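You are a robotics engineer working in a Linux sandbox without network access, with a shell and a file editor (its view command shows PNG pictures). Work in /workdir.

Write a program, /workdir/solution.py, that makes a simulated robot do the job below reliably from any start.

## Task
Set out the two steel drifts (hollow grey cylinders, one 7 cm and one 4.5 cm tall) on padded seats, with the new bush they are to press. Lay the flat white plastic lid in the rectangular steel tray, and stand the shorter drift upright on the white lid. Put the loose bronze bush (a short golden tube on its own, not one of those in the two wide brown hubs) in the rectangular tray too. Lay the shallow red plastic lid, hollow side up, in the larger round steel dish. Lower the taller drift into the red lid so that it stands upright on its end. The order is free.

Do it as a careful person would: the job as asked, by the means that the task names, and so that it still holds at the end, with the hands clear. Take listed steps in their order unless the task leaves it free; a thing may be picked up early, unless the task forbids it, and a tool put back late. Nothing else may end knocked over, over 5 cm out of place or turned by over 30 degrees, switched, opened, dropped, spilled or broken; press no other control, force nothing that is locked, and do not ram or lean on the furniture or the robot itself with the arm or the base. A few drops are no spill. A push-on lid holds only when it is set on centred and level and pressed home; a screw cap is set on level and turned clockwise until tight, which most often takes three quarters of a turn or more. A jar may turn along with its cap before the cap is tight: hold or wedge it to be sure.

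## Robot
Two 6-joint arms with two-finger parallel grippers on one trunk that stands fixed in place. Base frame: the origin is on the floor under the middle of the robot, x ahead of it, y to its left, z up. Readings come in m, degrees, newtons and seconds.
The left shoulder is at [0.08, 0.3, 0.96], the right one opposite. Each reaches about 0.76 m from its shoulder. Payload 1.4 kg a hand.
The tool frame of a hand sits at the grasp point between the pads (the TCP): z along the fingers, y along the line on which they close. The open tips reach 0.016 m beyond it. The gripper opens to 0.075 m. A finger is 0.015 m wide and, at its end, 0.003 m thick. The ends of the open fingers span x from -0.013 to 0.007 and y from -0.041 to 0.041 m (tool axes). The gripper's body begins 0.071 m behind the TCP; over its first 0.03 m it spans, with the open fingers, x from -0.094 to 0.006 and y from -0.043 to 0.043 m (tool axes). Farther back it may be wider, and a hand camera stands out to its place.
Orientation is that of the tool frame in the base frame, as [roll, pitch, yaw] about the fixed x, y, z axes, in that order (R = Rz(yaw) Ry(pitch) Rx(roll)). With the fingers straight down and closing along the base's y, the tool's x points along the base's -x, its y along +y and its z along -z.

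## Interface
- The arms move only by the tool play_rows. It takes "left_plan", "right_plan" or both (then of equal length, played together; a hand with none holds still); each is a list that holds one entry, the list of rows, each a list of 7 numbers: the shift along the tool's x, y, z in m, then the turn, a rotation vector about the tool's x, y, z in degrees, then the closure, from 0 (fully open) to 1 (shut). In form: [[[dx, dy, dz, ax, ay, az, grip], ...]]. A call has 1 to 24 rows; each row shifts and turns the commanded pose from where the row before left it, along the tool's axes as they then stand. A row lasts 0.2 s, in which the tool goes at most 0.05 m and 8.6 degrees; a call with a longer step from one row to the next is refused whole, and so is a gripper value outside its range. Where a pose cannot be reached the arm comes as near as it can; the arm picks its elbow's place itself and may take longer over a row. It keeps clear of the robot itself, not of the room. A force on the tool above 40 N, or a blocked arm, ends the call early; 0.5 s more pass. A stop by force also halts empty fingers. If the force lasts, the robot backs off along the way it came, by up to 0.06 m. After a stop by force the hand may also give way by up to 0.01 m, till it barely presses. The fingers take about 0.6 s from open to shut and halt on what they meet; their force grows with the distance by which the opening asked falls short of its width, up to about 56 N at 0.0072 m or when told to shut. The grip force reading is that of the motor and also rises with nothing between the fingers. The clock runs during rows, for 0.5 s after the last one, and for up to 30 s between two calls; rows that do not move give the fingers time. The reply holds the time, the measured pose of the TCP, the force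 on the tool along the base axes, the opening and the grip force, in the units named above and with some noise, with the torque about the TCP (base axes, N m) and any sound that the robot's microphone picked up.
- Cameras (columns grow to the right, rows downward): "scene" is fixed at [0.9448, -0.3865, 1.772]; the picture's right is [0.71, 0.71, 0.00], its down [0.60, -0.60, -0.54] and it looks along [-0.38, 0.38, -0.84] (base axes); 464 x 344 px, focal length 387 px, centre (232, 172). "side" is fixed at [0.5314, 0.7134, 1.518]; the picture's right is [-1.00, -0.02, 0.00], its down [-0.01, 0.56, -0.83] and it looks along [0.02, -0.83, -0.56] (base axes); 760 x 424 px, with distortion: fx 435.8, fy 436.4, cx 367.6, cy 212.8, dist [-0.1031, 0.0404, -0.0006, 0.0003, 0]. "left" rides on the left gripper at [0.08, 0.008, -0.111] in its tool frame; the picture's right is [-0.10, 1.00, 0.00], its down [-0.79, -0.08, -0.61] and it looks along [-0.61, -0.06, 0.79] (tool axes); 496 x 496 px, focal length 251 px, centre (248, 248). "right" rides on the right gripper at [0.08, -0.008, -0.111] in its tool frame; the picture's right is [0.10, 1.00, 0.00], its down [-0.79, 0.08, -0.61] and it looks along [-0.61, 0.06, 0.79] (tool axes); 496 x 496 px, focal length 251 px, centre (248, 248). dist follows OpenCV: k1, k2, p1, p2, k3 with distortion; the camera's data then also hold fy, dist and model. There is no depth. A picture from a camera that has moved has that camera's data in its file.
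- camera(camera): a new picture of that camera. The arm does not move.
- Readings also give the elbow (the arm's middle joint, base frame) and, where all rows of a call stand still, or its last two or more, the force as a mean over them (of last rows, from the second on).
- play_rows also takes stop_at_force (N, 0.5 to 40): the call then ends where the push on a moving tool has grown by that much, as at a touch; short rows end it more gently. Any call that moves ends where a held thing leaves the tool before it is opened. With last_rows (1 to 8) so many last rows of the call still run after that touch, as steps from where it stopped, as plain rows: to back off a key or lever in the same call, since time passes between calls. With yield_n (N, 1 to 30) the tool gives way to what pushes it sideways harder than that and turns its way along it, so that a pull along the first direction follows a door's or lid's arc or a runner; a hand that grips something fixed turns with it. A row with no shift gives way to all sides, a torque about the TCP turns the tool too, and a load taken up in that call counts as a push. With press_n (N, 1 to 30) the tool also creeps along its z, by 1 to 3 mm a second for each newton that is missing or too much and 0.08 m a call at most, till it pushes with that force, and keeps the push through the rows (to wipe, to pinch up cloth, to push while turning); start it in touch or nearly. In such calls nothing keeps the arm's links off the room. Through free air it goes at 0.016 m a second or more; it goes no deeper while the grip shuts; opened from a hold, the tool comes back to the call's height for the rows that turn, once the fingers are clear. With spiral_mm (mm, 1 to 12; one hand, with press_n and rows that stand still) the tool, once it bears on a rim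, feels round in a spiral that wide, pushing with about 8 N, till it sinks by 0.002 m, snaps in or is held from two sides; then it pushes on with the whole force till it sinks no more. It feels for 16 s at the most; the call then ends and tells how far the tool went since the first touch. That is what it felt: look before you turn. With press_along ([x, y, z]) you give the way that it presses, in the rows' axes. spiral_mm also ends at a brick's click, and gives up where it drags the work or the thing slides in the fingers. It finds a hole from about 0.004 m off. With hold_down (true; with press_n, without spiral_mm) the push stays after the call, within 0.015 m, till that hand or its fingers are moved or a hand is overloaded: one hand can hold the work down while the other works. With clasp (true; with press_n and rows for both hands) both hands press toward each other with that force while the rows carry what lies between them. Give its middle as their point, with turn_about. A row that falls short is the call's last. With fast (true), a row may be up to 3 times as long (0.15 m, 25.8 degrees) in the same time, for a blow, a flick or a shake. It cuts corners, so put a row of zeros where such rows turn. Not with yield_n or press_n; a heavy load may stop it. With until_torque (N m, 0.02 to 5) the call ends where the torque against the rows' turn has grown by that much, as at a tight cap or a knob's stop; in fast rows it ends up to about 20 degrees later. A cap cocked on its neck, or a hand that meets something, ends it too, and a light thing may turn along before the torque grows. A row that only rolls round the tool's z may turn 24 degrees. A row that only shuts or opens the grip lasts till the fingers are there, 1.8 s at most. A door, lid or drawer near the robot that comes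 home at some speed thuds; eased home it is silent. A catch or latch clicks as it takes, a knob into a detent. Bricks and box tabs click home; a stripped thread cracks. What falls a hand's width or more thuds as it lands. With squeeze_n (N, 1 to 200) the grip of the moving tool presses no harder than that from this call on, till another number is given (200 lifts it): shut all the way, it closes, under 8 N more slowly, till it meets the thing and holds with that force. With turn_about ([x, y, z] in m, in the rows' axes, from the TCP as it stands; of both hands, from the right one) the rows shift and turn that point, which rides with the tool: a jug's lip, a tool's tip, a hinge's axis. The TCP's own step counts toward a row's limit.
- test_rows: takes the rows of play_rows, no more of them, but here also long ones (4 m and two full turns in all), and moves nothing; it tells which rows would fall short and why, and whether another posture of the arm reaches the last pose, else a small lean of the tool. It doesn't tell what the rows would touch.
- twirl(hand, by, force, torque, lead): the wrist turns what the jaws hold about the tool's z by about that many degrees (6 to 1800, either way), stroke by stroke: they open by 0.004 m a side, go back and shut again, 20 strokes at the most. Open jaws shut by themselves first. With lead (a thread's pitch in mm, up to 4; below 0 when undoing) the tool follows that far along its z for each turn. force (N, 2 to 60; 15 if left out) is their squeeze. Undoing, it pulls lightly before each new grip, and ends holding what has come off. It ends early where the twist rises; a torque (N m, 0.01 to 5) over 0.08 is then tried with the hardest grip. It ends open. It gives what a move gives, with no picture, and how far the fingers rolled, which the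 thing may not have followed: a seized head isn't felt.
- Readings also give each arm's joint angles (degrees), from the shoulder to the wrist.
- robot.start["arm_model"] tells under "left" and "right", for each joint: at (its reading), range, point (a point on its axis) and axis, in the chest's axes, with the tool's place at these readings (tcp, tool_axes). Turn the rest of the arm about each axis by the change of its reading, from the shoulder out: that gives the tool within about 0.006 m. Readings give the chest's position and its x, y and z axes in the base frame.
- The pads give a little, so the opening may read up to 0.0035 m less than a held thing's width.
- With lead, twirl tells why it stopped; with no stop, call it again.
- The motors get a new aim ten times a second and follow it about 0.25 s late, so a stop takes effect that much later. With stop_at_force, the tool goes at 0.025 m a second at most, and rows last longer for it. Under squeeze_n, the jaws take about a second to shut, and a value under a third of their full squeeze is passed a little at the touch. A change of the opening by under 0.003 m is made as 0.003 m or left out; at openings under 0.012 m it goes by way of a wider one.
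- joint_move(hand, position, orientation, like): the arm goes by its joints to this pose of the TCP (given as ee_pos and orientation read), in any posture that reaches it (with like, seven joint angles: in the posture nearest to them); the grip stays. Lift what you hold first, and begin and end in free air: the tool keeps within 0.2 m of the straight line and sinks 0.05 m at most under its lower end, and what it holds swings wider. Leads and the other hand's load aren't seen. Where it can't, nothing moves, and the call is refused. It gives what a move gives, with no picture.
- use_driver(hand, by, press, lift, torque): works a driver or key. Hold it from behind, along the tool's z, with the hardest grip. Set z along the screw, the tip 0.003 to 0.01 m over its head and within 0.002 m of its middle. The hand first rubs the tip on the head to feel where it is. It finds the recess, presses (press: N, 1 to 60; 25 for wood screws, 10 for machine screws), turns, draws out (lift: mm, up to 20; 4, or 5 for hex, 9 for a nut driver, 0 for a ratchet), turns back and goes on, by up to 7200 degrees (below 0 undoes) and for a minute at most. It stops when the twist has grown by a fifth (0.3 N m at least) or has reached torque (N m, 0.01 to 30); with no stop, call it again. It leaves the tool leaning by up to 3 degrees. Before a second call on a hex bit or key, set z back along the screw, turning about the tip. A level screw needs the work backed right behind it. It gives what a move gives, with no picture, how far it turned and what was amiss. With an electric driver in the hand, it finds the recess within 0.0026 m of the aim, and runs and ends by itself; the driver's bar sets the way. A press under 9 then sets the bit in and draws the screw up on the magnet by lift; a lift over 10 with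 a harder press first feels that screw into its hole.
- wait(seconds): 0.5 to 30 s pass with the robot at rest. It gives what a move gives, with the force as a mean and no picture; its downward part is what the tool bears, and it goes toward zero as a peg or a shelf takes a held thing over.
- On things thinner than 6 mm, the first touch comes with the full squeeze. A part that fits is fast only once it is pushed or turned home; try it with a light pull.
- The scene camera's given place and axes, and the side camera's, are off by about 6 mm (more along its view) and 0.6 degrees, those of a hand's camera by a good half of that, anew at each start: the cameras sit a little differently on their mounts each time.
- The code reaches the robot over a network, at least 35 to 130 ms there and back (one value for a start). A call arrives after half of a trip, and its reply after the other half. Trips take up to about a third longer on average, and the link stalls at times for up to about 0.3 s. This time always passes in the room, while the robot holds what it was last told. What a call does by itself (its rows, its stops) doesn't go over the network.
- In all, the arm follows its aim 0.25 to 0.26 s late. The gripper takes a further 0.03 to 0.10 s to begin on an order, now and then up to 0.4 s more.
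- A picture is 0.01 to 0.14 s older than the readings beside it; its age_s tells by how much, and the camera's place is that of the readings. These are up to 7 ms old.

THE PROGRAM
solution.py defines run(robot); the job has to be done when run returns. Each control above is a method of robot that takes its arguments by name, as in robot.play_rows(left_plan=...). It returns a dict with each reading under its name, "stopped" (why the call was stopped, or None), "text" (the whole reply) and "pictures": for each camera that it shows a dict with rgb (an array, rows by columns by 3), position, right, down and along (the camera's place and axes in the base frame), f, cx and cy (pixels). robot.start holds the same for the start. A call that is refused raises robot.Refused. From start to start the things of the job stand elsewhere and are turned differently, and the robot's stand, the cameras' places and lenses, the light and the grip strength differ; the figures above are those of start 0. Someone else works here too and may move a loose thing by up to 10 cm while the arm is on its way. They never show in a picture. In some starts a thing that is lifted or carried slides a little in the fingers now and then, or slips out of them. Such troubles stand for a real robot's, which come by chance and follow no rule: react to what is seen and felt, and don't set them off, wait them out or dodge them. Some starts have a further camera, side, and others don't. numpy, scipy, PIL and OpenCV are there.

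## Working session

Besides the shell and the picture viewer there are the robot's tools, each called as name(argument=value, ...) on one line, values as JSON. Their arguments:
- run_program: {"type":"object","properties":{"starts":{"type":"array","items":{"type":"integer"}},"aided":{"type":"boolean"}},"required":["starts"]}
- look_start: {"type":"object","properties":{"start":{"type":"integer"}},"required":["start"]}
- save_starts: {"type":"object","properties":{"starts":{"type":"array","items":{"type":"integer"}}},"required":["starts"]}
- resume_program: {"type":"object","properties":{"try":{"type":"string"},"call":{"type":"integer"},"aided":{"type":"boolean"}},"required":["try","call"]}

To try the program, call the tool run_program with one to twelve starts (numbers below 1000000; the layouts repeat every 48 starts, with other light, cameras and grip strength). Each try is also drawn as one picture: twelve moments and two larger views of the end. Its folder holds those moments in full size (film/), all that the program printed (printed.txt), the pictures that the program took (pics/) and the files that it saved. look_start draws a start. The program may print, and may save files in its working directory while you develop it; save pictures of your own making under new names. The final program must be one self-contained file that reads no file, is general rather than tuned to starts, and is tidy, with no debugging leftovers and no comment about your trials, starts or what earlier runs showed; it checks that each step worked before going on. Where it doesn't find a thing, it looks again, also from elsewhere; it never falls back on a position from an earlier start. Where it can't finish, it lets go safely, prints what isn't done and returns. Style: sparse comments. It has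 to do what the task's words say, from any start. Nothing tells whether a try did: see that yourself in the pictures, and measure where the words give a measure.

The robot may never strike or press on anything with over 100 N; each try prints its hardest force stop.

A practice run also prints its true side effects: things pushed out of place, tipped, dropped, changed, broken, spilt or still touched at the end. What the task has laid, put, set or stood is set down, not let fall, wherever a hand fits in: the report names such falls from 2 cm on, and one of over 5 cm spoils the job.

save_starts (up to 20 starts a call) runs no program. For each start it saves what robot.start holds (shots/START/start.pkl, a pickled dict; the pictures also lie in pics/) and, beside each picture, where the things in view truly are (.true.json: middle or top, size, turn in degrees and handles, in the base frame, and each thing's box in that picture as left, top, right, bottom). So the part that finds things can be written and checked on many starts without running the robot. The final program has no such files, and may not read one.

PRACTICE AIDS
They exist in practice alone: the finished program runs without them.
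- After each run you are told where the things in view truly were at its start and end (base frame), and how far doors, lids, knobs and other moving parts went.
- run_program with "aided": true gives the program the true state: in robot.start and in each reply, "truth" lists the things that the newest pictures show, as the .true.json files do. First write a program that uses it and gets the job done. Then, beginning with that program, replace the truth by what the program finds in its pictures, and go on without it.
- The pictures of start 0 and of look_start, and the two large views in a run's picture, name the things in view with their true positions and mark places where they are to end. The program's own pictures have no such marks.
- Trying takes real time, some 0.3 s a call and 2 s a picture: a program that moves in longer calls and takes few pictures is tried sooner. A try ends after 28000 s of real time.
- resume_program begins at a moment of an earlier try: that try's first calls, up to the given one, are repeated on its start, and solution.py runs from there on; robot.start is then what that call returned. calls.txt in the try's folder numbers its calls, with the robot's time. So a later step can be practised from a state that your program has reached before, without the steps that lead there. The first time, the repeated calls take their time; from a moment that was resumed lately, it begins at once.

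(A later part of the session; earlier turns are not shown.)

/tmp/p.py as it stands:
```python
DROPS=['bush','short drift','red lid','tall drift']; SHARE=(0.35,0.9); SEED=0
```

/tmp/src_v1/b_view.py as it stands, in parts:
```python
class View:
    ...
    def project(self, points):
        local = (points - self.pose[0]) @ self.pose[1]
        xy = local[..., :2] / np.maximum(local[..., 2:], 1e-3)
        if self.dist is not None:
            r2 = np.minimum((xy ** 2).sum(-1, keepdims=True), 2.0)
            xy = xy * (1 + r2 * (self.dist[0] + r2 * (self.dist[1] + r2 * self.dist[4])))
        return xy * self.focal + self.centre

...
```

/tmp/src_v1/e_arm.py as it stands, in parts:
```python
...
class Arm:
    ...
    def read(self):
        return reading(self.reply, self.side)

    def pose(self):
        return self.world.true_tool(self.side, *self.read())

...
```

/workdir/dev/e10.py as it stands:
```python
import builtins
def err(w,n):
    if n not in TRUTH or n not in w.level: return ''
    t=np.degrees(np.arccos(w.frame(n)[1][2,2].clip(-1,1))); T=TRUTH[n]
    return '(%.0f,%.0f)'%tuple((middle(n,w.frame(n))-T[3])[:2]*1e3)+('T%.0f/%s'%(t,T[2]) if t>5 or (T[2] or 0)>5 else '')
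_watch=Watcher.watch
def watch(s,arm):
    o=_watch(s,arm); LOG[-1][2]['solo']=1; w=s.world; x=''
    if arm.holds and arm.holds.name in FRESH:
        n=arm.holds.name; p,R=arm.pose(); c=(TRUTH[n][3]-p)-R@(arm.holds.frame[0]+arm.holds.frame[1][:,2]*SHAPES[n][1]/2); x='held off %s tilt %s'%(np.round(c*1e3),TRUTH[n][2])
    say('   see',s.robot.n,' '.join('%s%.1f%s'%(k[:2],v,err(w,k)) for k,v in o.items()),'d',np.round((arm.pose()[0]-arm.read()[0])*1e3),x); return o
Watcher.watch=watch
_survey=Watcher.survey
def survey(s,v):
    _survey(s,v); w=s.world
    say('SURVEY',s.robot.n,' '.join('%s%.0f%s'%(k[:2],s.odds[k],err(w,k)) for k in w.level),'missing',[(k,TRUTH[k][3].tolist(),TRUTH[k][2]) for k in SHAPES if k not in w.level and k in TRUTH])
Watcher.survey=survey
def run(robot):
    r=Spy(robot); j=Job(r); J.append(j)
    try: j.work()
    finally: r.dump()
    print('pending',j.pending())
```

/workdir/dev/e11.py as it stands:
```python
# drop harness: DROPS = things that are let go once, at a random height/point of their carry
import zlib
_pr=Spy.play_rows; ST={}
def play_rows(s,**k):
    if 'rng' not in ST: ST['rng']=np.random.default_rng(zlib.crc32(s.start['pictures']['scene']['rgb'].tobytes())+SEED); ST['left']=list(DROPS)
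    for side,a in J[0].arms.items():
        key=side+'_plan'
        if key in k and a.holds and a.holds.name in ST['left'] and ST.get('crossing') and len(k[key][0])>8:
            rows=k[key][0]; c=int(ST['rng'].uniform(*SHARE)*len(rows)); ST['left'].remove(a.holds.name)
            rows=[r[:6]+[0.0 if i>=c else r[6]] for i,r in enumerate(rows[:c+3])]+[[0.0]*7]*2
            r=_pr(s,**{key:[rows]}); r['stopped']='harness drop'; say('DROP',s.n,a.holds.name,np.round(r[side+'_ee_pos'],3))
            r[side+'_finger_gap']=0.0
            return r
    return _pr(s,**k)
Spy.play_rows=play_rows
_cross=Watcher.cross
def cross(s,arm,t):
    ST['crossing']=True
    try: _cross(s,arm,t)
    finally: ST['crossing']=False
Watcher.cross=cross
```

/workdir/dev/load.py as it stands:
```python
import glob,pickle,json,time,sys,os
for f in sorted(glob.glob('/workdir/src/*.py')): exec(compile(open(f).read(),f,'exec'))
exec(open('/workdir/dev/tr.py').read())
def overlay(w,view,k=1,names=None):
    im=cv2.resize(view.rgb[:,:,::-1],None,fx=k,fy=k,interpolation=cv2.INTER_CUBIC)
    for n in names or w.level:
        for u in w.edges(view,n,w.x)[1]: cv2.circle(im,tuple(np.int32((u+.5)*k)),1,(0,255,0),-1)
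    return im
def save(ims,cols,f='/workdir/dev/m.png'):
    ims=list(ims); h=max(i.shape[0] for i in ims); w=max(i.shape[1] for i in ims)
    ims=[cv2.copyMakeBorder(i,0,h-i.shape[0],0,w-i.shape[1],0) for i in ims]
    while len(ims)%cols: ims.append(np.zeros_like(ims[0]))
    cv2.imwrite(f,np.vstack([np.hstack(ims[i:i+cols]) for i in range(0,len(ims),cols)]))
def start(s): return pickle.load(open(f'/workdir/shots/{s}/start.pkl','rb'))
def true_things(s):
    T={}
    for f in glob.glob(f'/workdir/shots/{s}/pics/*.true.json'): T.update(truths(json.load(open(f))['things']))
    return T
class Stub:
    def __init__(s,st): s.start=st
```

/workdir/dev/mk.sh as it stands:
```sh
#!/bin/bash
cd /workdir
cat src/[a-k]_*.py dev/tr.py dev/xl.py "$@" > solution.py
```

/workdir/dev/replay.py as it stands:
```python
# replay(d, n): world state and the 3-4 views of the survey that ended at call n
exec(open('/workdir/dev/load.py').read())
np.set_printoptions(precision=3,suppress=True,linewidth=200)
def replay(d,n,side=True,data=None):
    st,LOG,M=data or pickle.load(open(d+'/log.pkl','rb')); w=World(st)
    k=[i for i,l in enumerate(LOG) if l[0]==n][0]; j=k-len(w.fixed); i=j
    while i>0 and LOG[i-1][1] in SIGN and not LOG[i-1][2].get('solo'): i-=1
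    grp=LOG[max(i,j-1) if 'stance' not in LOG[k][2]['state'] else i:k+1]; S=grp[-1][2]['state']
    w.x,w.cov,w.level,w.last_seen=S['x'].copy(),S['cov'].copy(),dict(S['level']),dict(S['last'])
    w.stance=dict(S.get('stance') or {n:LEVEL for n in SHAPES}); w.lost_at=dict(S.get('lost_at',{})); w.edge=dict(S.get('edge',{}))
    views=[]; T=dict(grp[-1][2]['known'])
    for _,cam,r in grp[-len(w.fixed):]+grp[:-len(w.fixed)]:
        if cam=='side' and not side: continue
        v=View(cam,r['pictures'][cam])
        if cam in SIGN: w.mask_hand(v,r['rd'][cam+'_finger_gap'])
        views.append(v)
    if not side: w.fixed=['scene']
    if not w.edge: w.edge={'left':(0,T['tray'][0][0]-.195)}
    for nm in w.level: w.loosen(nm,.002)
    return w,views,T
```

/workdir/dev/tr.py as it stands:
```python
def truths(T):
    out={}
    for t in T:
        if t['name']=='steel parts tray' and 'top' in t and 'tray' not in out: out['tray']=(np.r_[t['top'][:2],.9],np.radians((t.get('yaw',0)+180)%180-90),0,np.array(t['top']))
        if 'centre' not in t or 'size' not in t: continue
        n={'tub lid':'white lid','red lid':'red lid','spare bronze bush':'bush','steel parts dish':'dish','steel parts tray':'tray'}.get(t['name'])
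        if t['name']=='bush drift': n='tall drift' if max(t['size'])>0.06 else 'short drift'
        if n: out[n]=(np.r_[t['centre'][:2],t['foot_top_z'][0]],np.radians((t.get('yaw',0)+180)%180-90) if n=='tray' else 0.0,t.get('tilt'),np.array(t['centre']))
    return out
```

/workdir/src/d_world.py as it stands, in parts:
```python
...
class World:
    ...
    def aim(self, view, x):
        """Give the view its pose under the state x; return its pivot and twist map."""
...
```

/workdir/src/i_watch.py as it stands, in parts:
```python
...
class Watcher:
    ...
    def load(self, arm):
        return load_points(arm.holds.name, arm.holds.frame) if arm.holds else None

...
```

run_program(starts=[23,25,26,27,28,29,30,31], aided=true)

```text
start 23: the program ran to its end; ended at 2508 s after 847 calls; force stops 0; side effects: drift tipped; dish was pushed out of place; parts tray was pushed out of place; parts tray is still touched; drift is still touched; drift was dropped, not set down; picture: runs/021_start23/film.png
truly, at the start (base frame, m): tub lid middle [0.524, -0.279, 0.902], turned -73.0 degrees; steel parts tray top [0.68, -0.13, 0.902], turned -90.0 degrees; bush drift middle [0.509, 0.006, 0.922], turned 31.0 degrees; spare bronze bush middle [0.54, -0.13, 0.91], turned -90.0 degrees; red lid middle [0.532, 0.291, 0.906], turned 97.0 degrees; dish top [0.68, 0.09, 0.914], turned -90.0 degrees; bush drift middle [0.57, 0.056, 0.935], turned -41.0 degrees; red lid top [0.532, 0.291, 0.904], turned 97.0 degrees; steel parts dish middle [0.68, 0.09, 0.921], turned -90.0 degrees; ring pliers middle [0.794, -0.478, 0.906], turned -90.0 degrees; clutch drum middle [0.671, -0.809, 0.94], turned -90.0 degrees; funnel middle [0.83, 0.19, 0.962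], turned -90.0 degrees; pliers handle middle [0.781, -0.526, 0.906], turned to -0.0 degrees (shut 0.0, open 24.0)
truly, at the end (base frame, m): tub lid middle [0.656, -0.472, 1.056], turned -70.0 degrees; steel parts tray top [0.632, -0.451, 1.062], turned -86.0 degrees; bush drift middle [0.591, -0.392, 1.115], turned 22.0 degrees; spare bronze bush middle [0.689, -0.516, 1.052], turned -154.0 degrees; red lid middle [0.997, 0.233, 0.906], turned 136.0 degrees; dish top [0.666, 0.151, 0.914], turned -107.0 degrees; bush drift middle [0.655, 0.145, 0.93], turned -103.0 degrees; red lid top [0.997, 0.233, 0.904], turned 136.0 degrees; steel parts tray middle [0.639, -0.455, 1.086], turned -86.0 degrees; steel parts dish middle [0.666, 0.151, 0.921], turned -107.0 degrees; funnel middle [0.83, 0.19, 0.962], turned -90.0 degrees; servo cover middle [0.83, 0.05, 0.906], turned -90.0 degrees; ring pliers middle [0.794, -0.478, 0.906], turned -90.0 degrees; pliers handle middle [0.781, -0.526, 0.906], turned to -0.0 degrees (shut 0.0, open 24.0); spacer sleeve middle [0.859, -0.373, 0.903], turned -90.0 degrees; tester on key middle [0.969, -0.01, 0.935], slid to -0.0 (shut 0.0, open 0.002)
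truly, parts that move: pliers handle turns from 0 (shut) to 24 (open) degrees: -0 at the start, -0 to -0 on the way, -0 at the end; test key slides from 0 (shut) to 2 (open) mm: -0 at the start, -0 to -0 on the way, -0 at the end; tester on key slides from 0 (shut) to 2 (open) mm: -0 at the start, -0 to -0 on the way, -0 at the end; bath heat key slides from 0 (shut) to 2 (open) mm: -0 at the start, -0 to -0 on the way, -0 at the end; bath start key slides from 0 (shut) to 2 (open) mm: -0 at the start, -0 to -0 on the way, -0 at the end
Looking again: the right hand was stopped.
Looking again: the right hand was stopped.
Looking again: the left hand was stopped.
Looking again: the left hand was stopped.
Looking again: the tray is not where it was.
Looking again: the white lid is not ready for the short drift.
Looking again: the white lid is not ready for the short drift.
Looking again: the white lid is not ready for the short drift.
Looking again: the white lid is not ready for the short drift.
Looking again: the white lid is not ready for the short drift.
Looking again: the white lid is not ready for the short drift.
Looking again: the white lid is not ready for the short drift.
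Looking again: the white lid is not ready for the short drift.
Looking again: the white lid is not ready for the short drift.
Looking again: the white lid is not ready for the short drift.
Looking again: the white lid is not ready for the short drift.
Looking again: the white lid is not ready for the short drift.
Looking again: the white lid is not ready for the short drift.
Looking again: the white lid is not ready for the short drift.
Looking again: the white lid is not ready for the short drift.
Looking again: the white lid is not ready for the short drift.
Looking again: the right hand was stopped.
Looking again: the white lid is not ready for the short drift.
Looking again: the white lid is not ready for the short drift.
Looking again: the white lid is not ready for the short drift.
Looking again: the white lid is not ready for the short drift.
Looking again: the white lid is not ready for the short drift.
pending ['white lid', 'bush', 'short drift', 'red lid', 'tall drift']

start 25: the program ran to its end; ended at 917 s after 355 calls; force stops 0; side effects: drift tipped; drift tipped; drift was dropped, not set down; spare bush was dropped, not set down; spare bronze bush was let fall 7 cm into its place; picture: runs/021_start25/film.png
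truly, at the start (base frame, m): tub lid middle [0.57, -0.224, 0.902], turned 5.0 degrees; steel parts tray top [0.73, -0.13, 0.902], turned -90.0 degrees; bush drift middle [0.614, -0.036, 0.922], turned 137.0 degrees; spare bronze bush middle [0.59, -0.13, 0.91], turned -90.0 degrees; red lid middle [0.693, 0.256, 0.906], turned 146.0 degrees; dish top [0.73, 0.09, 0.914], turned -90.0 degrees; bush drift middle [0.598, 0.115, 0.935], turned 13.0 degrees; red lid top [0.693, 0.256, 0.904], turned 146.0 degrees; hex key middle [0.704, -0.484, 0.902], turned -175.0 degrees; steel parts tray middle [0.73, -0.13, 0.928], turned -90.0 degrees; steel parts dish middle [0.73, 0.09, 0.921], turned -90.0 degrees
truly, at the end (base frame, m): tub lid middle [0.758, -0.103, 0.906], turned 1.0 degrees; steel parts tray top [0.742, -0.13, 0.902], turned -97.0 degrees; bush drift middle [0.619, -0.111, 0.918], turned 174.0 degrees; spare bronze bush middle [0.702, -0.148, 0.914], turned -106.0 degrees; red lid middle [0.752, 0.079, 0.92], turned 133.0 degrees; dish top [0.73, 0.09, 0.914], turned -89.0 degrees; bush drift middle [0.746, 0.084, 0.938], turned -153.0 degrees; red lid top [0.752, 0.079, 0.918], turned 133.0 degrees; hex key middle [0.704, -0.484, 0.902], turned -175.0 degrees; steel parts tray middle [0.742, -0.13, 0.928], turned -97.0 degrees
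truly, parts that move: pliers handle turns from 0 (shut) to 24 (open) degrees: -0 at the start, -0 to -0 on the way, -0 at the end; test key slides from 0 (shut) to 2 (open) mm: -0 at the start, -0 to -0 on the way, -0 at the end; tester on key slides from 0 (shut) to 2 (open) mm: -0 at the start, -0 to -0 on the way, -0 at the end; bath heat key slides from 0 (shut) to 2 (open) mm: -0 at the start, -0 to -0 on the way, -0 at the end; bath start key slides from 0 (shut) to 2 (open) mm: -0 at the start, -0 to -0 on the way, -0 at the end
Looking again: the right hand was stopped.
Looking again: the right hand was stopped.
Looking again: the left hand was stopped.
Looking again: the left hand was stopped.
Looking again: the right hand was stopped.
pending ['short drift', 'red lid', 'tall drift']

start 26: the program ran to its end; ended at 534 s after 282 calls; force stops 0; side effects: drift tipped; drift tipped; drift was dropped, not set down; drift was dropped, not set down; picture: runs/021_start26/film.png
truly, at the start (base frame, m): tub lid middle [0.533, -0.208, 0.902], turned 177.0 degrees; steel parts tray top [0.68, -0.13, 0.902], turned -90.0 degrees; bush drift middle [0.522, -0.079, 0.922], turned 156.0 degrees; spare bronze bush middle [0.54, -0.13, 0.91], turned -90.0 degrees; red lid middle [0.66, 0.277, 0.906], turned -162.0 degrees; dish top [0.686, 0.075, 0.914], turned -91.0 degrees; bush drift middle [0.523, 0.179, 0.935], turned 59.0 degrees; red lid top [0.66, 0.277, 0.904], turned -162.0 degrees; hex key middle [0.654, -0.484, 0.902], turned -175.0 degrees; steel parts tray middle [0.68, -0.13, 0.928], turned -90.0 degrees; steel parts dish middle [0.686, 0.075, 0.921], turned -91.0 degrees; ring pliers middle [0.794, -0.478, 0.906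], turned -90.0 degrees; pliers handle middle [0.781, -0.526, 0.906], turned to -0.0 degrees (shut 0.0, open 24.0); funnel middle [0.83, 0.19, 0.962], turned -90.0 degrees
truly, at the end (base frame, m): tub lid middle [0.715, -0.099, 0.906], turned -174.0 degrees; steel parts tray top [0.699, -0.122, 0.902], turned -101.0 degrees; bush drift middle [0.587, -0.033, 0.918], turned 157.0 degrees; spare bronze bush middle [0.678, -0.157, 0.914], turned -65.0 degrees; red lid middle [0.688, 0.073, 0.92], turned -177.0 degrees; dish top [0.686, 0.075, 0.914], turned -91.0 degrees; bush drift middle [0.537, 0.142, 0.916], turned 22.0 degrees; red lid top [0.688, 0.073, 0.918], turned -177.0 degrees; hex key middle [0.654, -0.484, 0.902], turned -175.0 degrees; steel parts tray middle [0.699, -0.122, 0.928], turned -101.0 degrees; steel parts dish middle [0.686, 0.075, 0.921], turned -91.0 degrees
truly, parts that move: pliers handle turns from 0 (shut) to 24 (open) degrees: -0 at the start, -0 to -0 on the way, -0 at the end; test key slides from 0 (shut) to 2 (open) mm: -0 at the start, -0 to -0 on the way, -0 at the end; tester on key slides from 0 (shut) to 2 (open) mm: -0 at the start, -0 to -0 on the way, -0 at the end; bath heat key slides from 0 (shut) to 2 (open) mm: -0 at the start, -0 to -0 on the way, -0 at the end; bath start key slides from 0 (shut) to 2 (open) mm: -0 at the start, -0 to -0 on the way, -0 at the end
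Looking again: the right hand was stopped.
Looking again: the right hand was stopped.
Looking again: the left hand was stopped.
Looking again: the left hand was stopped.
pending ['short drift', 'tall drift']

start 27: the program ran to its end; ended at 704 s after 353 calls; force stops 0; side effects: drift tipped; parts tray was pushed out of place; spare bush was dropped, not set down; spare bronze bush was let fall 6 cm into its place; picture: runs/021_start27/film.png
truly, at the start (base frame, m): tub lid middle [0.58, -0.23, 0.902], turned 159.0 degrees; steel parts tray top [0.73, -0.13, 0.902], turned -90.0 degrees; bush drift middle [0.582, 0.021, 0.922], turned -114.0 degrees; spare bronze bush middle [0.59, -0.13, 0.91], turned -90.0 degrees; red lid middle [0.606, 0.284, 0.906], turned 171.0 degrees; dish top [0.73, 0.09, 0.914], turned -90.0 degrees; bush drift middle [0.619, 0.083, 0.935], turned -121.0 degrees; red lid top [0.606, 0.284, 0.904], turned 171.0 degrees; hex key middle [0.704, -0.484, 0.902], turned -175.0 degrees; steel parts tray middle [0.73, -0.13, 0.928], turned -90.0 degrees; steel parts dish middle [0.73, 0.09, 0.921], turned -90.0 degrees
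truly, at the end (base frame, m): tub lid middle [0.742, -0.128, 0.906], turned 134.0 degrees; steel parts tray top [0.716, -0.129, 0.902], turned -121.0 degrees; bush drift middle [0.75, -0.117, 0.931], turned 173.0 degrees; spare bronze bush middle [0.66, -0.14, 0.918], turned -117.0 degrees; red lid middle [0.745, 0.086, 0.92], turned 139.0 degrees; dish top [0.73, 0.09, 0.914], turned -90.0 degrees; bush drift middle [0.687, 0.106, 0.945], turned -110.0 degrees; red lid top [0.745, 0.086, 0.918], turned 139.0 degrees; steel parts tray middle [0.716, -0.129, 0.928], turned -121.0 degrees; hex key middle [0.704, -0.484, 0.902], turned -175.0 degrees
truly, parts that move: pliers handle turns from 0 (shut) to 24 (open) degrees: -0 at the start, -0 to -0 on the way, -0 at the end; test key slides from 0 (shut) to 2 (open) mm: -0 at the start, -0 to -0 on the way, -0 at the end; tester on key slides from 0 (shut) to 2 (open) mm: -0 at the start, -0 to -0 on the way, -0 at the end; bath heat key slides from 0 (shut) to 2 (open) mm: -0 at the start, -0 to -0 on the way, -0 at the end; bath start key slides from 0 (shut) to 2 (open) mm: -0 at the start, -0 to -0 on the way, -0 at the end
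Looking again: the right hand was stopped.
Looking again: the right hand was stopped.
Looking again: the short drift is not between the fingers.
Looking again: the left hand was stopped.
Looking again: the left hand was stopped.
Looking again: the left hand was stopped.
Looking again: the red lid is not between the fingers.
Looking again: the left hand was stopped.
pending ['tall drift']

start 28: the program ran to its end; ended at 449 s after 246 calls; force stops 0; side effects: drift tipped; drift tipped; red lid was dropped, not set down; drift was dropped, not set down; drift was dropped, not set down; red lid was let fall 5 cm into its place; picture: runs/021_start28/film.png
truly, at the start (base frame, m): tub lid middle [0.578, -0.276, 0.902], turned -10.0 degrees; steel parts tray top [0.73, -0.18, 0.902], turned -90.0 degrees; bush drift middle [0.564, -0.118, 0.922], turned -172.0 degrees; spare bronze bush middle [0.59, -0.18, 0.91], turned -90.0 degrees; red lid middle [0.64, 0.218, 0.906], turned -116.0 degrees; dish top [0.717, 0.043, 0.914], turned 173.0 degrees; bush drift middle [0.56, 0.031, 0.935], turned -140.0 degrees; red lid top [0.64, 0.218, 0.904], turned -116.0 degrees; steel parts tray middle [0.73, -0.18, 0.928], turned -90.0 degrees; hex key middle [0.704, -0.534, 0.902], turned -175.0 degrees; steel parts dish middle [0.717, 0.043, 0.921], turned 173.0 degrees
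truly, at the end (base frame, m): tub lid middle [0.749, -0.149, 0.906], turned 19.0 degrees; steel parts tray top [0.73, -0.18, 0.902], turned -90.0 degrees; bush drift middle [0.584, -0.152, 0.918], turned 110.0 degrees; spare bronze bush middle [0.728, -0.214, 0.914], turned -100.0 degrees; red lid middle [0.703, 0.067, 0.92], turned -139.0 degrees; dish top [0.717, 0.043, 0.914], turned 173.0 degrees; bush drift middle [0.628, -0.034, 0.916], turned -179.0 degrees; red lid top [0.703, 0.067, 0.918], turned -139.0 degrees; steel parts tray middle [0.73, -0.18, 0.928], turned -90.0 degrees; hex key middle [0.704, -0.534, 0.902], turned -175.0 degrees
truly, parts that move: pliers handle turns from 0 (shut) to 24 (open) degrees: -0 at the start, -0 to -0 on the way, -0 at the end; test key slides from 0 (shut) to 2 (open) mm: -0 at the start, -0 to -0 on the way, -0 at the end; tester on key slides from 0 (shut) to 2 (open) mm: -0 at the start, -0 to -0 on the way, -0 at the end; bath heat key slides from 0 (shut) to 2 (open) mm: -0 at the start, -0 to -0 on the way, -0 at the end; bath start key slides from 0 (shut) to 2 (open) mm: -0 at the start, -0 to -0 on the way, -0 at the end
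Looking again: the right hand was stopped.
Looking again: the right hand was stopped.
Looking again: the left hand was stopped.
Looking again: the left hand was stopped.
pending ['short drift', 'tall drift']

start 29: the program ran to its end; ended at 1751 s after 661 calls; force stops 0; side effects: drift tipped; parts tray was pushed out of place; parts tray is still touched; drift is still touched; drift was dropped, not set down; picture: runs/021_start29/film.png
truly, at the start (base frame, m): tub lid middle [0.533, -0.235, 0.902], turned -87.0 degrees; steel parts tray top [0.68, -0.13, 0.902], turned -90.0 degrees; bush drift middle [0.564, 0.04, 0.922], turned 8.0 degrees; spare bronze bush middle [0.54, -0.13, 0.91], turned -90.0 degrees; red lid middle [0.651, 0.261, 0.906], turned -146.0 degrees; dish top [0.68, 0.09, 0.914], turned -90.0 degrees; bush drift middle [0.529, 0.099, 0.935], turned 135.0 degrees; red lid top [0.651, 0.261, 0.904], turned -146.0 degrees; hex key middle [0.654, -0.484, 0.902], turned -175.0 degrees; steel parts tray middle [0.68, -0.13, 0.928], turned -90.0 degrees; steel parts dish middle [0.68, 0.09, 0.921], turned -90.0 degrees; ring pliers middle [0.794, -0.478, 0.906], turned -90.0 degrees; pliers handle middle [0.781, -0.526, 0.906], turned to -0.0 degrees (shut 0.0, open 24.0); funnel middle [0.83, 0.19, 0.962], turned -90.0 degrees
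truly, at the end (base frame, m): tub lid middle [0.406, -0.357, 1.095], turned -121.0 degrees; steel parts tray top [0.386, -0.359, 1.099], turned -95.0 degrees; bush drift middle [0.39, -0.296, 1.147], turned -15.0 degrees; spare bronze bush middle [0.431, -0.43, 1.074], turned -136.0 degrees; red lid middle [0.699, 0.09, 0.92], turned -140.0 degrees; dish top [0.68, 0.09, 0.914], turned -90.0 degrees; bush drift middle [0.632, 0.094, 0.946], turned 114.0 degrees; red lid top [0.699, 0.09, 0.918], turned -140.0 degrees; steel parts tray middle [0.396, -0.364, 1.122], turned -95.0 degrees
truly, parts that move: pliers handle turns from 0 (shut) to 24 (open) degrees: -0 at the start, -0 to -0 on the way, -0 at the end; test key slides from 0 (shut) to 2 (open) mm: -0 at the start, -0 to -0 on the way, -0 at the end; tester on key slides from 0 (shut) to 2 (open) mm: -0 at the start, -0 to -0 on the way, -0 at the end; bath heat key slides from 0 (shut) to 2 (open) mm: -0 at the start, -0 to -0 on the way, -0 at the end; bath start key slides from 0 (shut) to 2 (open) mm: -0 at the start, -0 to -0 on the way, -0 at the end; pump hub bush slides from 0 (shut) to 15 (open) mm: 0 at the start, 0 to 0 on the way, 0 at the end
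Looking again: the white lid is not where it was.
Looking again: the right hand was stopped.
Looking again: the right hand was stopped.
Looking again: the left hand was stopped.
Looking again: the left hand was stopped.
Looking again: the tray is not where it was.
Looking again: the white lid is not ready for the short drift.
Looking again: the white lid is not ready for the short drift.
Looking again: the white lid is not ready for the short drift.
Looking again: the white lid is not ready for the short drift.
Looking again: the white lid is not ready for the short drift.
Looking again: the left hand was stopped.
Looking again: the left hand was stopped.
Looking again: the left hand was stopped.
Looking again: the white lid is not ready for the short drift.
Looking again: the white lid is not ready for the short drift.
Looking again: the left hand was stopped.
Looking again: the white lid is not ready for the short drift.
Looking again: the white lid is not ready for the short drift.
Looking again: the left hand was stopped.
Looking again: the left hand was stopped.
Looking again: the left hand was stopped.
Looking again: the white lid is not ready for the short drift.
Looking again: the white lid is not ready for the short drift.
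Looking again: the left hand was stopped.
Looking again: the white lid is not ready for the short drift.
pending ['white lid', 'bush', 'short drift', 'tall drift']

start 30: the program ran to its end; ended at 541 s after 285 calls; force stops 0; side effects: drift tipped; spare bush was dropped, not set down; spare bronze bush was let fall 6 cm into its place; picture: runs/021_start30/film.png
truly, at the start (base frame, m): tub lid middle [0.582, -0.213, 0.902], turned 10.0 degrees; steel parts tray top [0.73, -0.08, 0.902], turned -90.0 degrees; bush drift middle [0.593, 0.134, 0.922], turned 4.0 degrees; spare bronze bush middle [0.59, -0.08, 0.91], turned -90.0 degrees; red lid middle [0.7, 0.339, 0.906], turned -38.0 degrees; dish top [0.713, 0.116, 0.914], turned 100.0 degrees; bush drift middle [0.551, 0.187, 0.935], turned -86.0 degrees; red lid top [0.7, 0.339, 0.904], turned -38.0 degrees; hex key middle [0.704, -0.434, 0.902], turned -175.0 degrees; steel parts dish middle [0.713, 0.116, 0.921], turned 100.0 degrees; steel parts tray middle [0.73, -0.08, 0.928], turned -90.0 degrees; ring pliers middle [0.844, -0.428, 0.906], turned -90.0 degrees
truly, at the end (base frame, m): tub lid middle [0.75, -0.053, 0.906], turned 16.0 degrees; steel parts tray top [0.73, -0.08, 0.902], turned -90.0 degrees; bush drift middle [0.628, 0.161, 0.918], turned -14.0 degrees; spare bronze bush middle [0.682, -0.101, 0.914], turned -93.0 degrees; red lid middle [0.715, 0.12, 0.92], turned -26.0 degrees; dish top [0.713, 0.116, 0.914], turned 100.0 degrees; bush drift middle [0.711, 0.121, 0.953], turned -57.0 degrees; red lid top [0.715, 0.12, 0.918], turned -26.0 degrees; hex key middle [0.704, -0.434, 0.902], turned -175.0 degrees; steel parts dish middle [0.713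, 0.116, 0.921], turned 100.0 degrees; steel parts tray middle [0.73, -0.08, 0.928], turned -90.0 degrees
truly, parts that move: pliers handle turns from 0 (shut) to 24 (open) degrees: -0 at the start, -0 to -0 on the way, -0 at the end; test key slides from 0 (shut) to 2 (open) mm: -0 at the start, -0 to -0 on the way, -0 at the end; tester on key slides from 0 (shut) to 2 (open) mm: -0 at the start, -0 to -0 on the way, -0 at the end; bath heat key slides from 0 (shut) to 2 (open) mm: -0 at the start, -0 to -0 on the way, -0 at the end; bath start key slides from 0 (shut) to 2 (open) mm: -0 at the start, -0 to -0 on the way, -0 at the end
Looking again: the left hand was stopped.
Looking again: the left hand was stopped.
Looking again: the right hand was stopped.
Looking again: the right hand was stopped.
pending ['short drift']

start 31: the program ran to its end; ended at 442 s after 237 calls; force stops 0; side effects: drift tipped; red lid was let fall 3 cm into its place; picture: runs/021_start31/film.png
truly, at the start (base frame, m): tub lid middle [0.584, -0.238, 0.902], turned -103.0 degrees; steel parts tray top [0.73, -0.13, 0.902], turned -90.0 degrees; bush drift middle [0.606, -0.078, 0.922], turned -134.0 degrees; spare bronze bush middle [0.59, -0.13, 0.91], turned -90.0 degrees; red lid middle [0.609, 0.218, 0.906], turned -83.0 degrees; dish top [0.73, 0.09, 0.914], turned -90.0 degrees; bush drift middle [0.603, 0.026, 0.935], turned 15.0 degrees; red lid top [0.609, 0.218, 0.904], turned -83.0 degrees; hex key middle [0.704, -0.484, 0.902], turned -175.0 degrees; steel parts tray middle [0.73, -0.13, 0.928], turned -90.0 degrees; steel parts dish middle [0.73, 0.09, 0.921], turned -90.0 degrees
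truly, at the end (base frame, m): tub lid middle [0.748, -0.101, 0.906], turned -107.0 degrees; steel parts tray top [0.73, -0.13, 0.902], turned -90.0 degrees; bush drift middle [0.575, -0.119, 0.918], turned 145.0 degrees; spare bronze bush middle [0.726, -0.164, 0.914], turned -102.0 degrees; red lid middle [0.705, 0.108, 0.92], turned -100.0 degrees; dish top [0.73, 0.09, 0.914], turned -90.0 degrees; bush drift middle [0.603, 0.026, 0.935], turned 15.0 degrees; red lid top [0.705, 0.108, 0.918], turned -100.0 degrees; steel parts tray middle [0.73, -0.13, 0.928], turned -90.0 degrees; hex key middle [0.704, -0.484, 0.902], turned -175.0 degrees; steel parts dish middle [0.73, 0.09, 0.921], turned -90.0 degrees
truly, parts that move: pliers handle turns from 0 (shut) to 24 (open) degrees: -0 at the start, -0 to -0 on the way, -0 at the end; test key slides from 0 (shut) to 2 (open) mm: -0 at the start, -0 to -0 on the way, -0 at the end; tester on key slides from 0 (shut) to 2 (open) mm: -0 at the start, -0 to -0 on the way, -0 at the end; bath heat key slides from 0 (shut) to 2 (open) mm: -0 at the start, -0 to -0 on the way, -0 at the end
Looking again: the white lid is not where it was.
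Looking again: the right hand was stopped.
Looking again: the right hand was stopped.
Looking again: the left hand was stopped.
pending ['short drift', 'red lid', 'tall drift']
```

```bash
cd /workdir
for s in 23 25 26 27 28 29 30 31; do echo == $s; grep -A3 "^DROP" runs/021_start$s/out.txt | grep "DROP\|SURVEY" | sed 's/tr[0-9-]*([^)]*) //; s/di[0-9-]*([^)]*) //' | awk '/^DROP/{printf "%s %s %s %s %s %s: ",$2,$3,$4,$5,$6,$7;n=0;next} n++==0{print}' | cut -c1-210; done
```

```text
== 23
77 bush [ 0.639 -0.164 1.012]: SURVEY 92 re30(-3,-2) sh32(-5,-3) ta20(-5,-4) wh38(-5,-4) bu47(-8,-4)T90/90 missing []
108 short drift [ 0.658 -0.08: SURVEY 123 re29(-2,-2) ta27(-4,-3) wh28(-3,-4) bu50(-7,-4)T90/90 sh20(-7,-4) missing []
137 red lid [0.624 0.158 0.983]: SURVEY 153 ta36(-3,-4) wh24(-3,-4) bu32(-8,-4)T90/90 sh14(-7,-4) re57(-3,-3) missing []
210 tall drift [0.659 0.084 1.051]: SURVEY 225 wh25(-2,-6) bu33(-6,-3)T90/90 sh16(-7,-4) missing [('red lid', [0.997, 0.233, 0.906], 0), ('tall drift', [0.673, 0.093, 0.93], 90)]
== 25
75 bush [ 0.711 -0.167 1.: SURVEY 91 re37(3,5) sh35(4,3) ta22(4,4) wh27(6,3) bu18(2,3) missing []
110 short drift [ 0.672 -0.062: SURVEY 124 re40(3,4) ta30(3,4) wh21(2,6) bu13(-0,3) missing [('short drift', [0.657, -0.049, 0.922], 0)]
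155 red lid [0.708 0.154 0.992]: SURVEY 174 ta40(3,4) wh18(3,5) bu21(1,4) sh8(2,2) re41(2,4) missing []
225 tall drift [0.706 0.098 1.066]: SURVEY 240 wh17(5,4) bu21(1,3) sh16(2,1) missing [('red lid', [0.752, 0.079, 0.92], 0), ('tall drift', [0.746, 0.084, 0.938], 98)]
== 26
71 bush [ 0.609 -0.154 1.022]: SURVEY 86 re38(2,-1) sh35(2,-2) ta20(3,-2) wh20(1,-2) bu67(2,-3)T0/180 missing []
136 short drift [ 0.619 -0.086: SURVEY 149 re43(1,-1) ta20(2,-1) wh29(2,-2) bu40(-1,-2)T0/180 sh9(2,-1)T90/90 missing []
163 red lid [0.662 0.221 1.021]: SURVEY 174 ta27(1,-1) wh18(2,-0) bu29(-2,-1)T0/180 sh8(0,-2)T90/90 re47(-1,-0) missing []
232 tall drift [0.572 0.147 1.059]: SURVEY 246 wh19(2,-1) bu29(-1,0)T0/180 sh12(2,0)T90/90 re35(-1,-1) ta17(3,1)T90/90 missing []
== 27
76 bush [ 0.682 -0.157 1.019]: SURVEY 92 re32(1,-4) sh27(-1,-4) ta19(-0,-4) wh20(-3,1) bu1(-5,3)T90/90 missing []
110 short drift [ 0.699 -0.082: SURVEY 125 re32(1,-4) ta21(-1,-4) wh16(-3,0) bu2(-6,4)T90/90 sh17(-7,-3) missing []
167 red lid [0.508 0.214 1.049]: SURVEY 178 ta18(-1,-3) wh18(-3,-1) bu8(-5,1)T0/90 sh13(-5,-4) re42(-1,-2) missing []
264 tall drift [0.721 0.094 1.049]: SURVEY 279 wh19(-6,-0) bu8(-6,1)T0/90 sh25(-4,-2) ta12(10,-3)T65/59 re11(-5,-4) missing []
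== 28
74 bush [ 0.666 -0.199 1.017]: SURVEY 85 re41(-8,3) sh35(-9,2) ta35(-8,2) wh19(-8,4) bu36(-10,1) missing []
137 short drift [ 0.682 -0.139: SURVEY 152 re39(-7,2) ta35(-8,3) wh17(-7,3) bu51(-9,1) sh20(-9,3)T90/90 missing []
169 red lid [0.69 0.072 0.997]: SURVEY 185 ta49(-7,2) wh13(-8,5) bu45(-9,1) sh11(-8,2)T90/90 re43(-8,2) missing []
201 tall drift [0.642 0.046 1.064]: SURVEY 214 wh13(-8,6) bu45(-9,1) sh13(-8,2)T90/90 re41(-8,2) ta23(-6,1)T90/90 missing []
== 29
93 bush [ 0.647 -0.163 1.007]: SURVEY 108 re33(1,-1) sh23(1,-2) ta23(1,-1) wh31(3,0) bu20(-1,0) missing []
125 short drift [ 0.686 -0.085: SURVEY 140 re34(1,-1) ta25(2,-2) wh13(0,7) bu16(-2,2) missing [('short drift', [0.663, -0.07, 0.93], 12)]
172 red lid [0.66 0.179 0.982]: SURVEY 189 ta33(3,-1) wh16(1,4) bu18(-1,5) sh13(-1,2)T0/12 re47(2,0) missing []
246 tall drift [0.653 0.091 1.044]: SURVEY 261 wh15(0,1) bu15(-2,4) sh12(-0,2)T0/12 re18(-0,-2) ta8(13,-13)T65/56 missing []
== 30
68 red lid [0.682 0.303 1.007]: SURVEY 79 ta24(4,3) wh14(3,4) bu44(3,2) sh29(4,3) re46(2,4) missing []
135 tall drift [0.678 0.141 1.049]: SURVEY 150 wh16(5,1) re42(3,1) bu45(4,1) sh33(4,2) ta33(4,2) missing []
204 bush [ 0.688 -0.109 1.011]: SURVEY 219 wh17(6,3) re22(5,1) ta12(6,1) sh31(6,2) bu19(1,3) missing []
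239 short drift [0.626 0.088 1.035]: SURVEY 253 wh17(5,2) re24(4,2) ta12(5,1) bu18(1,3) sh9(5,3)T90/90 missing []
== 31
89 bush [ 0.664 -0.149 1.028]: SURVEY 104 re31(-4,-2) sh27(-5,-3) ta27(-5,-3) wh21(-6,-2) bu37(-6,-4) missing []
156 short drift [ 0.606 -0.073: SURVEY 169 re42(-4,-2) ta34(-4,-4) wh22(-6,-2) bu38(-6,-4) sh12(-4,-3)T90/90 missing []
189 red lid [0.7 0.101 0.979]: SURVEY 205 ta38(-2,-3) wh19(-4,-2) bu29(-6,-4) sh5(-4,-3)T90/90 re29(-5,-1)T172/0 missing []
```

```bash
cd /workdir; grep -n "" runs/021_start29/out.txt | sed -n '/#26[0-9] OPTION/,$p' | head -24 | cut -c1-190; echo; grep -A12 "OPTION short" runs/021_start23/out.txt | tail -13 | cut -c1-190
```

```text
72:#261 OPTION short drift right -0.0011 [ 0.657 -0.067  0.941] az-4 t58
73:   see 264 tr5.2(1,3) di3.3(3,-0) wh2.6(0,1) re2.6(-1,-2) ta-1.1(13,-13)T65/56 sh3.6(3,2)T0/12 d [ 2. -2.  0.] 
74:   see 267 tr2.6(1,3) di4.5(3,-0) ta-1.0(13,-13)T65/56 d [ 0. -2. -0.] 
75:  grasp #274 r [ 0.6598 -0.0713  0.9479] t59.1 err [-1. -4.  8.] F [-3. -0.  2.] gap 0.0381 54.9 slack 31/33
76:   see 278 tr-5.5(11,18)T0/6 di4.3(3,-0) d [ 0. -4. -1.] held off [-5. -1.  7.] tilt 5
77:#278 plan short drift 0.0096 [ 0.695 -0.108  0.954] az17 t59
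78:   see 280 tr-4.3(-31,35)T0/11 di3.2(2,-0) ta-0.3(13,-13)T65/56 d [-1. -4.  1.] held off [-6.  1.  7.] tilt 5
79:#280 SETBACK the tray is not where it was
80:SURVEY 289 di4(2,2) re11(-0,-2) missing [('tray', [0.372, -0.364, 1.041], 19), ('white lid', [0.386, -0.354, 1.016], 19), ('bush', [0.414, -0.43, 1.001], 19), ('short drift', [0.36, -0.29
81:SURVEY 318 di21(2,0) re35(0,-1) ta25(1,-3)T57/56 missing [('tray', [0.346, -0.345, 1.051], 18), ('white lid', [0.361, -0.334, 1.027], 18), ('bush', [0.389, -0.411, 1.012], 18), ('short dr
82:#318 SETBACK the white lid is not ready for the short drift
83:SURVEY 342 di23(2,0) re38(-0,-1) ta20(2,-2)T57/56 missing [('tray', [0.36, -0.348, 1.054], 18), ('white lid', [0.374, -0.338, 1.03], 18), ('bush', [0.402, -0.414, 1.015], 18), ('short dri
84:#342 SETBACK the white lid is not ready for the short drift
85:SURVEY 366 di23(2,0) re41(0,-1) ta20(1,-2)T57/56 missing [('tray', [0.36, -0.35, 1.051], 19), ('white lid', [0.374, -0.34, 1.026], 19), ('bush', [0.402, -0.416, 1.012], 19), ('short drift
86:#366 SETBACK the white lid is not ready for the short drift
87:SURVEY 390 di18(2,0) re38(0,-1) ta20(2,-2)T57/56 missing [('tray', [0.363, -0.346, 1.053], 18), ('white lid', [0.377, -0.335, 1.028], 18), ('bush', [0.406, -0.412, 1.014], 18), ('short dr
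88:#390 SETBACK the white lid is not ready for the short drift
89:SURVEY 413 di22(1,0) re42(0,-0) ta10(1,-2)T57/56 missing [('tray', [0.364, -0.347, 1.052], 18), ('white lid', [0.378, -0.337, 1.028], 18), ('bush', [0.406, -0.413, 1.013], 18), ('short dr
90:#413 SETBACK the white lid is not ready for the short drift
91:   STOP 421 stopped in row 21 (left hand): the arm was blocked; the commanded pose is now the measured one
92:#421 SETBACK the left hand was stopped
93:   STOP 434 stopped in row 6 (left hand): the arm was blocked; the commanded pose is now the measured one
94:#434 SETBACK the left hand was stopped
95:   STOP 448 stopped in row 6 (left hand): the arm was blocked; the commanded pose is now the measured one

#243 OPTION short drift right 0.0017 [ 0.626 -0.078  0.942] az62 t49
   see 247 tr4.1(-6,-6) di1.5(-3,-7) wh10.5(-3,-6) ta1.2(-4,-7)T90/90 sh3.2(-3,-5) d [ -6. -10.  -5.] 
   see 252 tr4.5(-5,-6) di5.6(-3,-7) ta3.4(-4,-7)T90/90 sh1.3(-2,-7) d [ -6. -10.  -5.] 
  grasp #256 r [ 0.6316 -0.082   0.947 ] t50.5 err [ 3. -3.  5.] F [3. 1. 1.] gap 0.0381 52.9 slack 40/41
   see 262 tr1.4(-6,7)T0/6 di5.4(-3,-7) ta3.1(-4,-7)T90/90 d [ -6. -10.  -8.] held off [1. 4. 9.] tilt 2
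#262 plan short drift 0.0093 [ 0.691 -0.108  0.953] az17 t53
   see 264 tr-6.4(-40,15)T0/12 di3.3(-3,-8) wh-3.5(-28,8)T0/12 bu-10.9(8,44)T90/101 ta3.1(-5,-7)T90/90 d [-8. -7. -8.] held off [2. 5. 8.] tilt 4
#264 SETBACK the tray is not where it was
SURVEY 278 di13(-3,-8) ta4(-5,-7)T90/90 missing [('tray', [0.345, -0.59, 1.053], 16), ('red lid', [0.997, 0.233, 0.906], 0), ('white lid', [0.363, -0.607, 1.025], 16), ('bush', [0.306, -0.65
#278 SETBACK the white lid is not ready for the short drift
SURVEY 307 di23(-3,-7) ta8(-6,-8)T90/90 missing [('tray', [0.35, -0.592, 1.06], 15), ('red lid', [0.997, 0.233, 0.906], 0), ('white lid', [0.363, -0.607, 1.025], 16), ('bush', [0.306, -0.655
#307 SETBACK the white lid is not ready for the short drift
SURVEY 336 di22(-4,-7) ta5(-7,-8)T90/90 missing [('tray', [0.349, -0.6, 1.056], 16), ('red lid', [0.997, 0.233, 0.906], 0), ('white lid', [0.363, -0.607, 1.025], 16), ('bush', [0.306, -0.655
```

```bash
cd /workdir; rm -f dev/m.png; cat > /tmp/t6.py <<'E'
exec(open('/workdir/dev/replay.py').read())
ims=[]
for s,n,nm in [eval(a) for a in sys.argv[2:]]:
    w,views,T=replay(f'runs/{sys.argv[1]}_start{s}',n,side=False)
    for v in views: w.aim(v,w.x)
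    views=[views[0]]+sorted(views[1:],key=lambda v:np.linalg.norm(v.pose[0]-T[nm][3]))[:2]
    for v in views:
        k=3 if v.name=='scene' else 1.5; im=cv2.resize(v.rgb[:,:,::-1],None,fx=k,fy=k,interpolation=cv2.INTER_CUBIC)
        u=(np.clip(v.project(T[nm][3]),0,v.size)*k).astype(int); im=cv2.copyMakeBorder(im,130,130,130,130,0); im=im[u[1]:u[1]+260,u[0]:u[0]+260].copy(); cv2.putText(im,f'{s} {n}',(3,15),0,.5,(0,255,255)); ims.append(im)
save(ims,6)
E
python3 /tmp/t6.py 021 '23,123,"short drift"' '23,225,"tall drift"' '25,124,"short drift"' '25,240,"tall drift"' '27,279,"tall drift"' '29,140,"short drift"' '29,261,"tall drift"' '31,205,"red lid"'
```

```text
(no output)
```

View /workdir/dev/m.png

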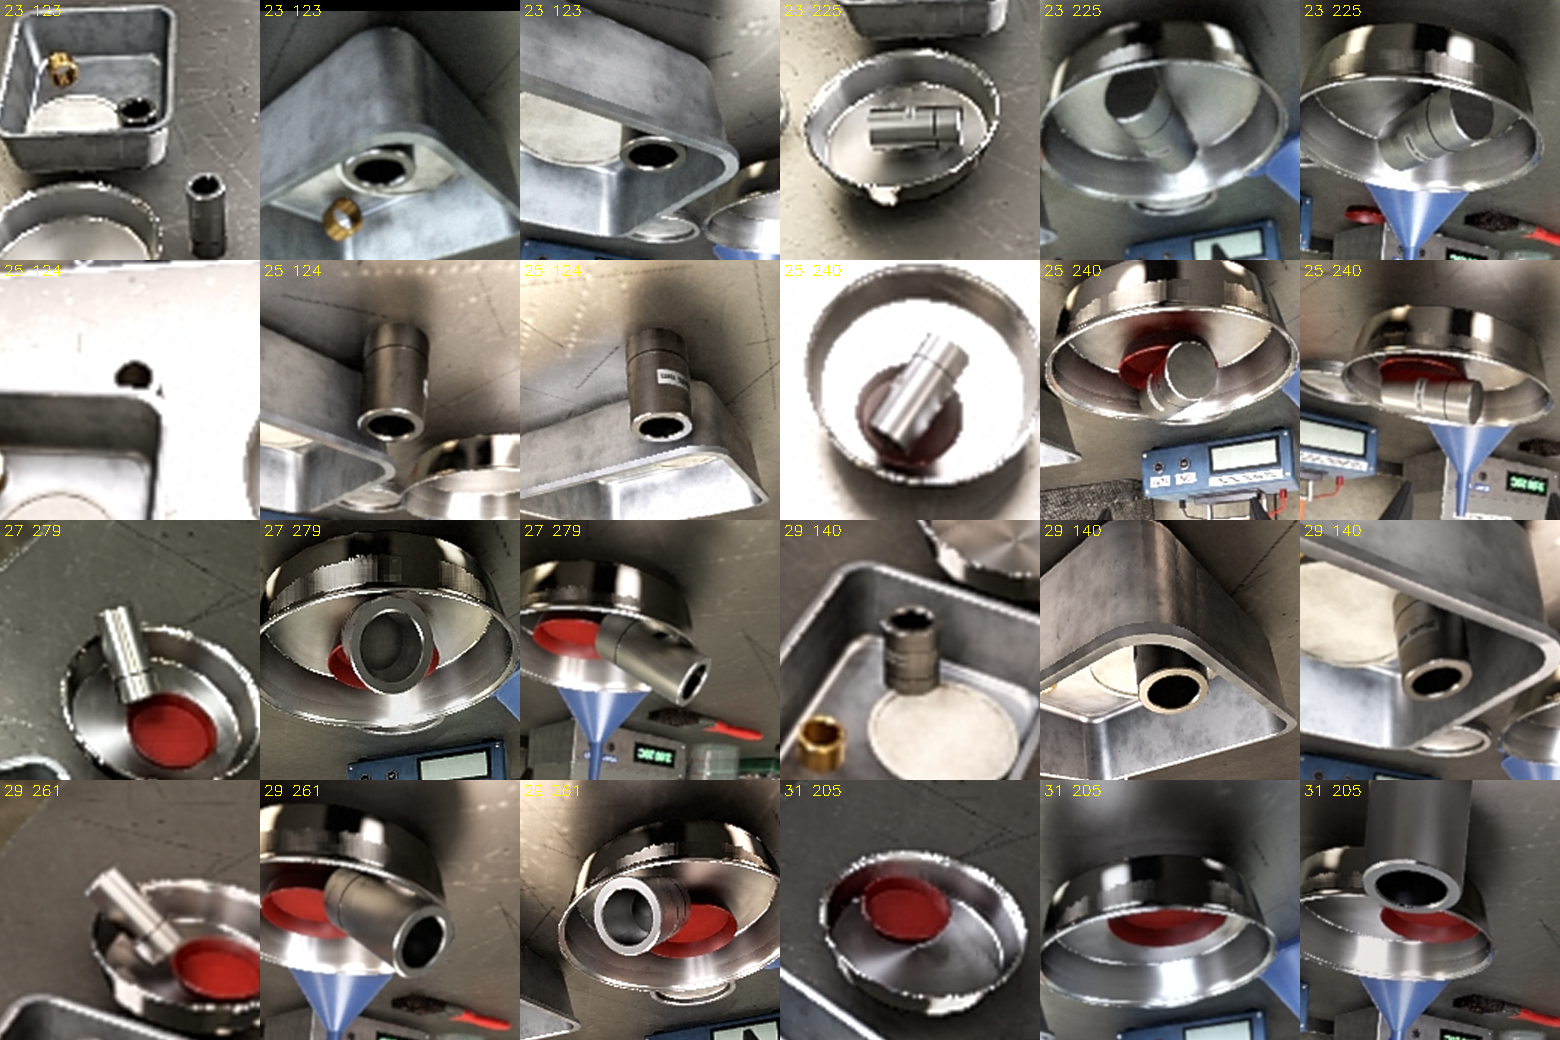

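```bash
cd /workdir
cat > /tmp/sag.py <<'E'
import pickle,glob,numpy as np,collections
np.set_printoptions(precision=0,suppress=True,linewidth=200)
D=collections.defaultdict(list)
for d in sorted(glob.glob('runs/020_start*')):
    st,LOG,M=pickle.load(open(d+'/log.pkl','rb'))
    for a,b in zip(M,M[1:]):
        if a[1]!=b[1]: continue
        L=np.linalg.norm((b[4][0]-a[4][0])[:2]); g=b[7]
        if L>0.08 and abs(a[7]-g)<.001:
            nm='white' if g<.006 else 'bush' if .024<g<.028 else 'tall' if .03<g<.033 else 'short' if .034<g<.0354 else 'red' if .061<g<.068 else 'empty'
            D[nm].append(np.r_[L*1e3,(b[4][0]-b[3][0])*1e3,(b[2][0]-b[4][0])[2]*1e3])
for k,v in D.items(): v=np.array(v); print(k,len(v),'mean',v.mean(0),'min',v.min(0),'max',v.max(0))
E
python3 /tmp/sag.py
```

```text
empty 251 mean [196.   0.  -0.   2.  -0.] min [104.  -6.  -6.  -9. -22.] max [538.   9.   5.  23.  19.]
white 12 mean [256.  -0.  -1.  -0.  -5.] min [229.  -2.  -3.  -4.  -9.] max [311.   2.   4.   3.  -2.]
bush 12 mean [123.  -0.   2.   2.  -2.] min [109.  -3.   0.   0.  -4.] max [138.   2.   3.   4.   0.]
red 11 mean [184.   1.   2.   4.  -4.] min [130.  -0.   0.  -0.  -6.] max [251.   3.   3.   6.  -2.]
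tall 11 mean [140.   1.  -2.  -0.  25.] min [91. -1. -6. -5. 18.] max [171.   4.   2.   3.  32.]
short 24 mean [165.   0.   2.   2.  10.] min [103.  -2.  -2.  -8.  -1.] max [381.   3.   6.   8.  23.]
```

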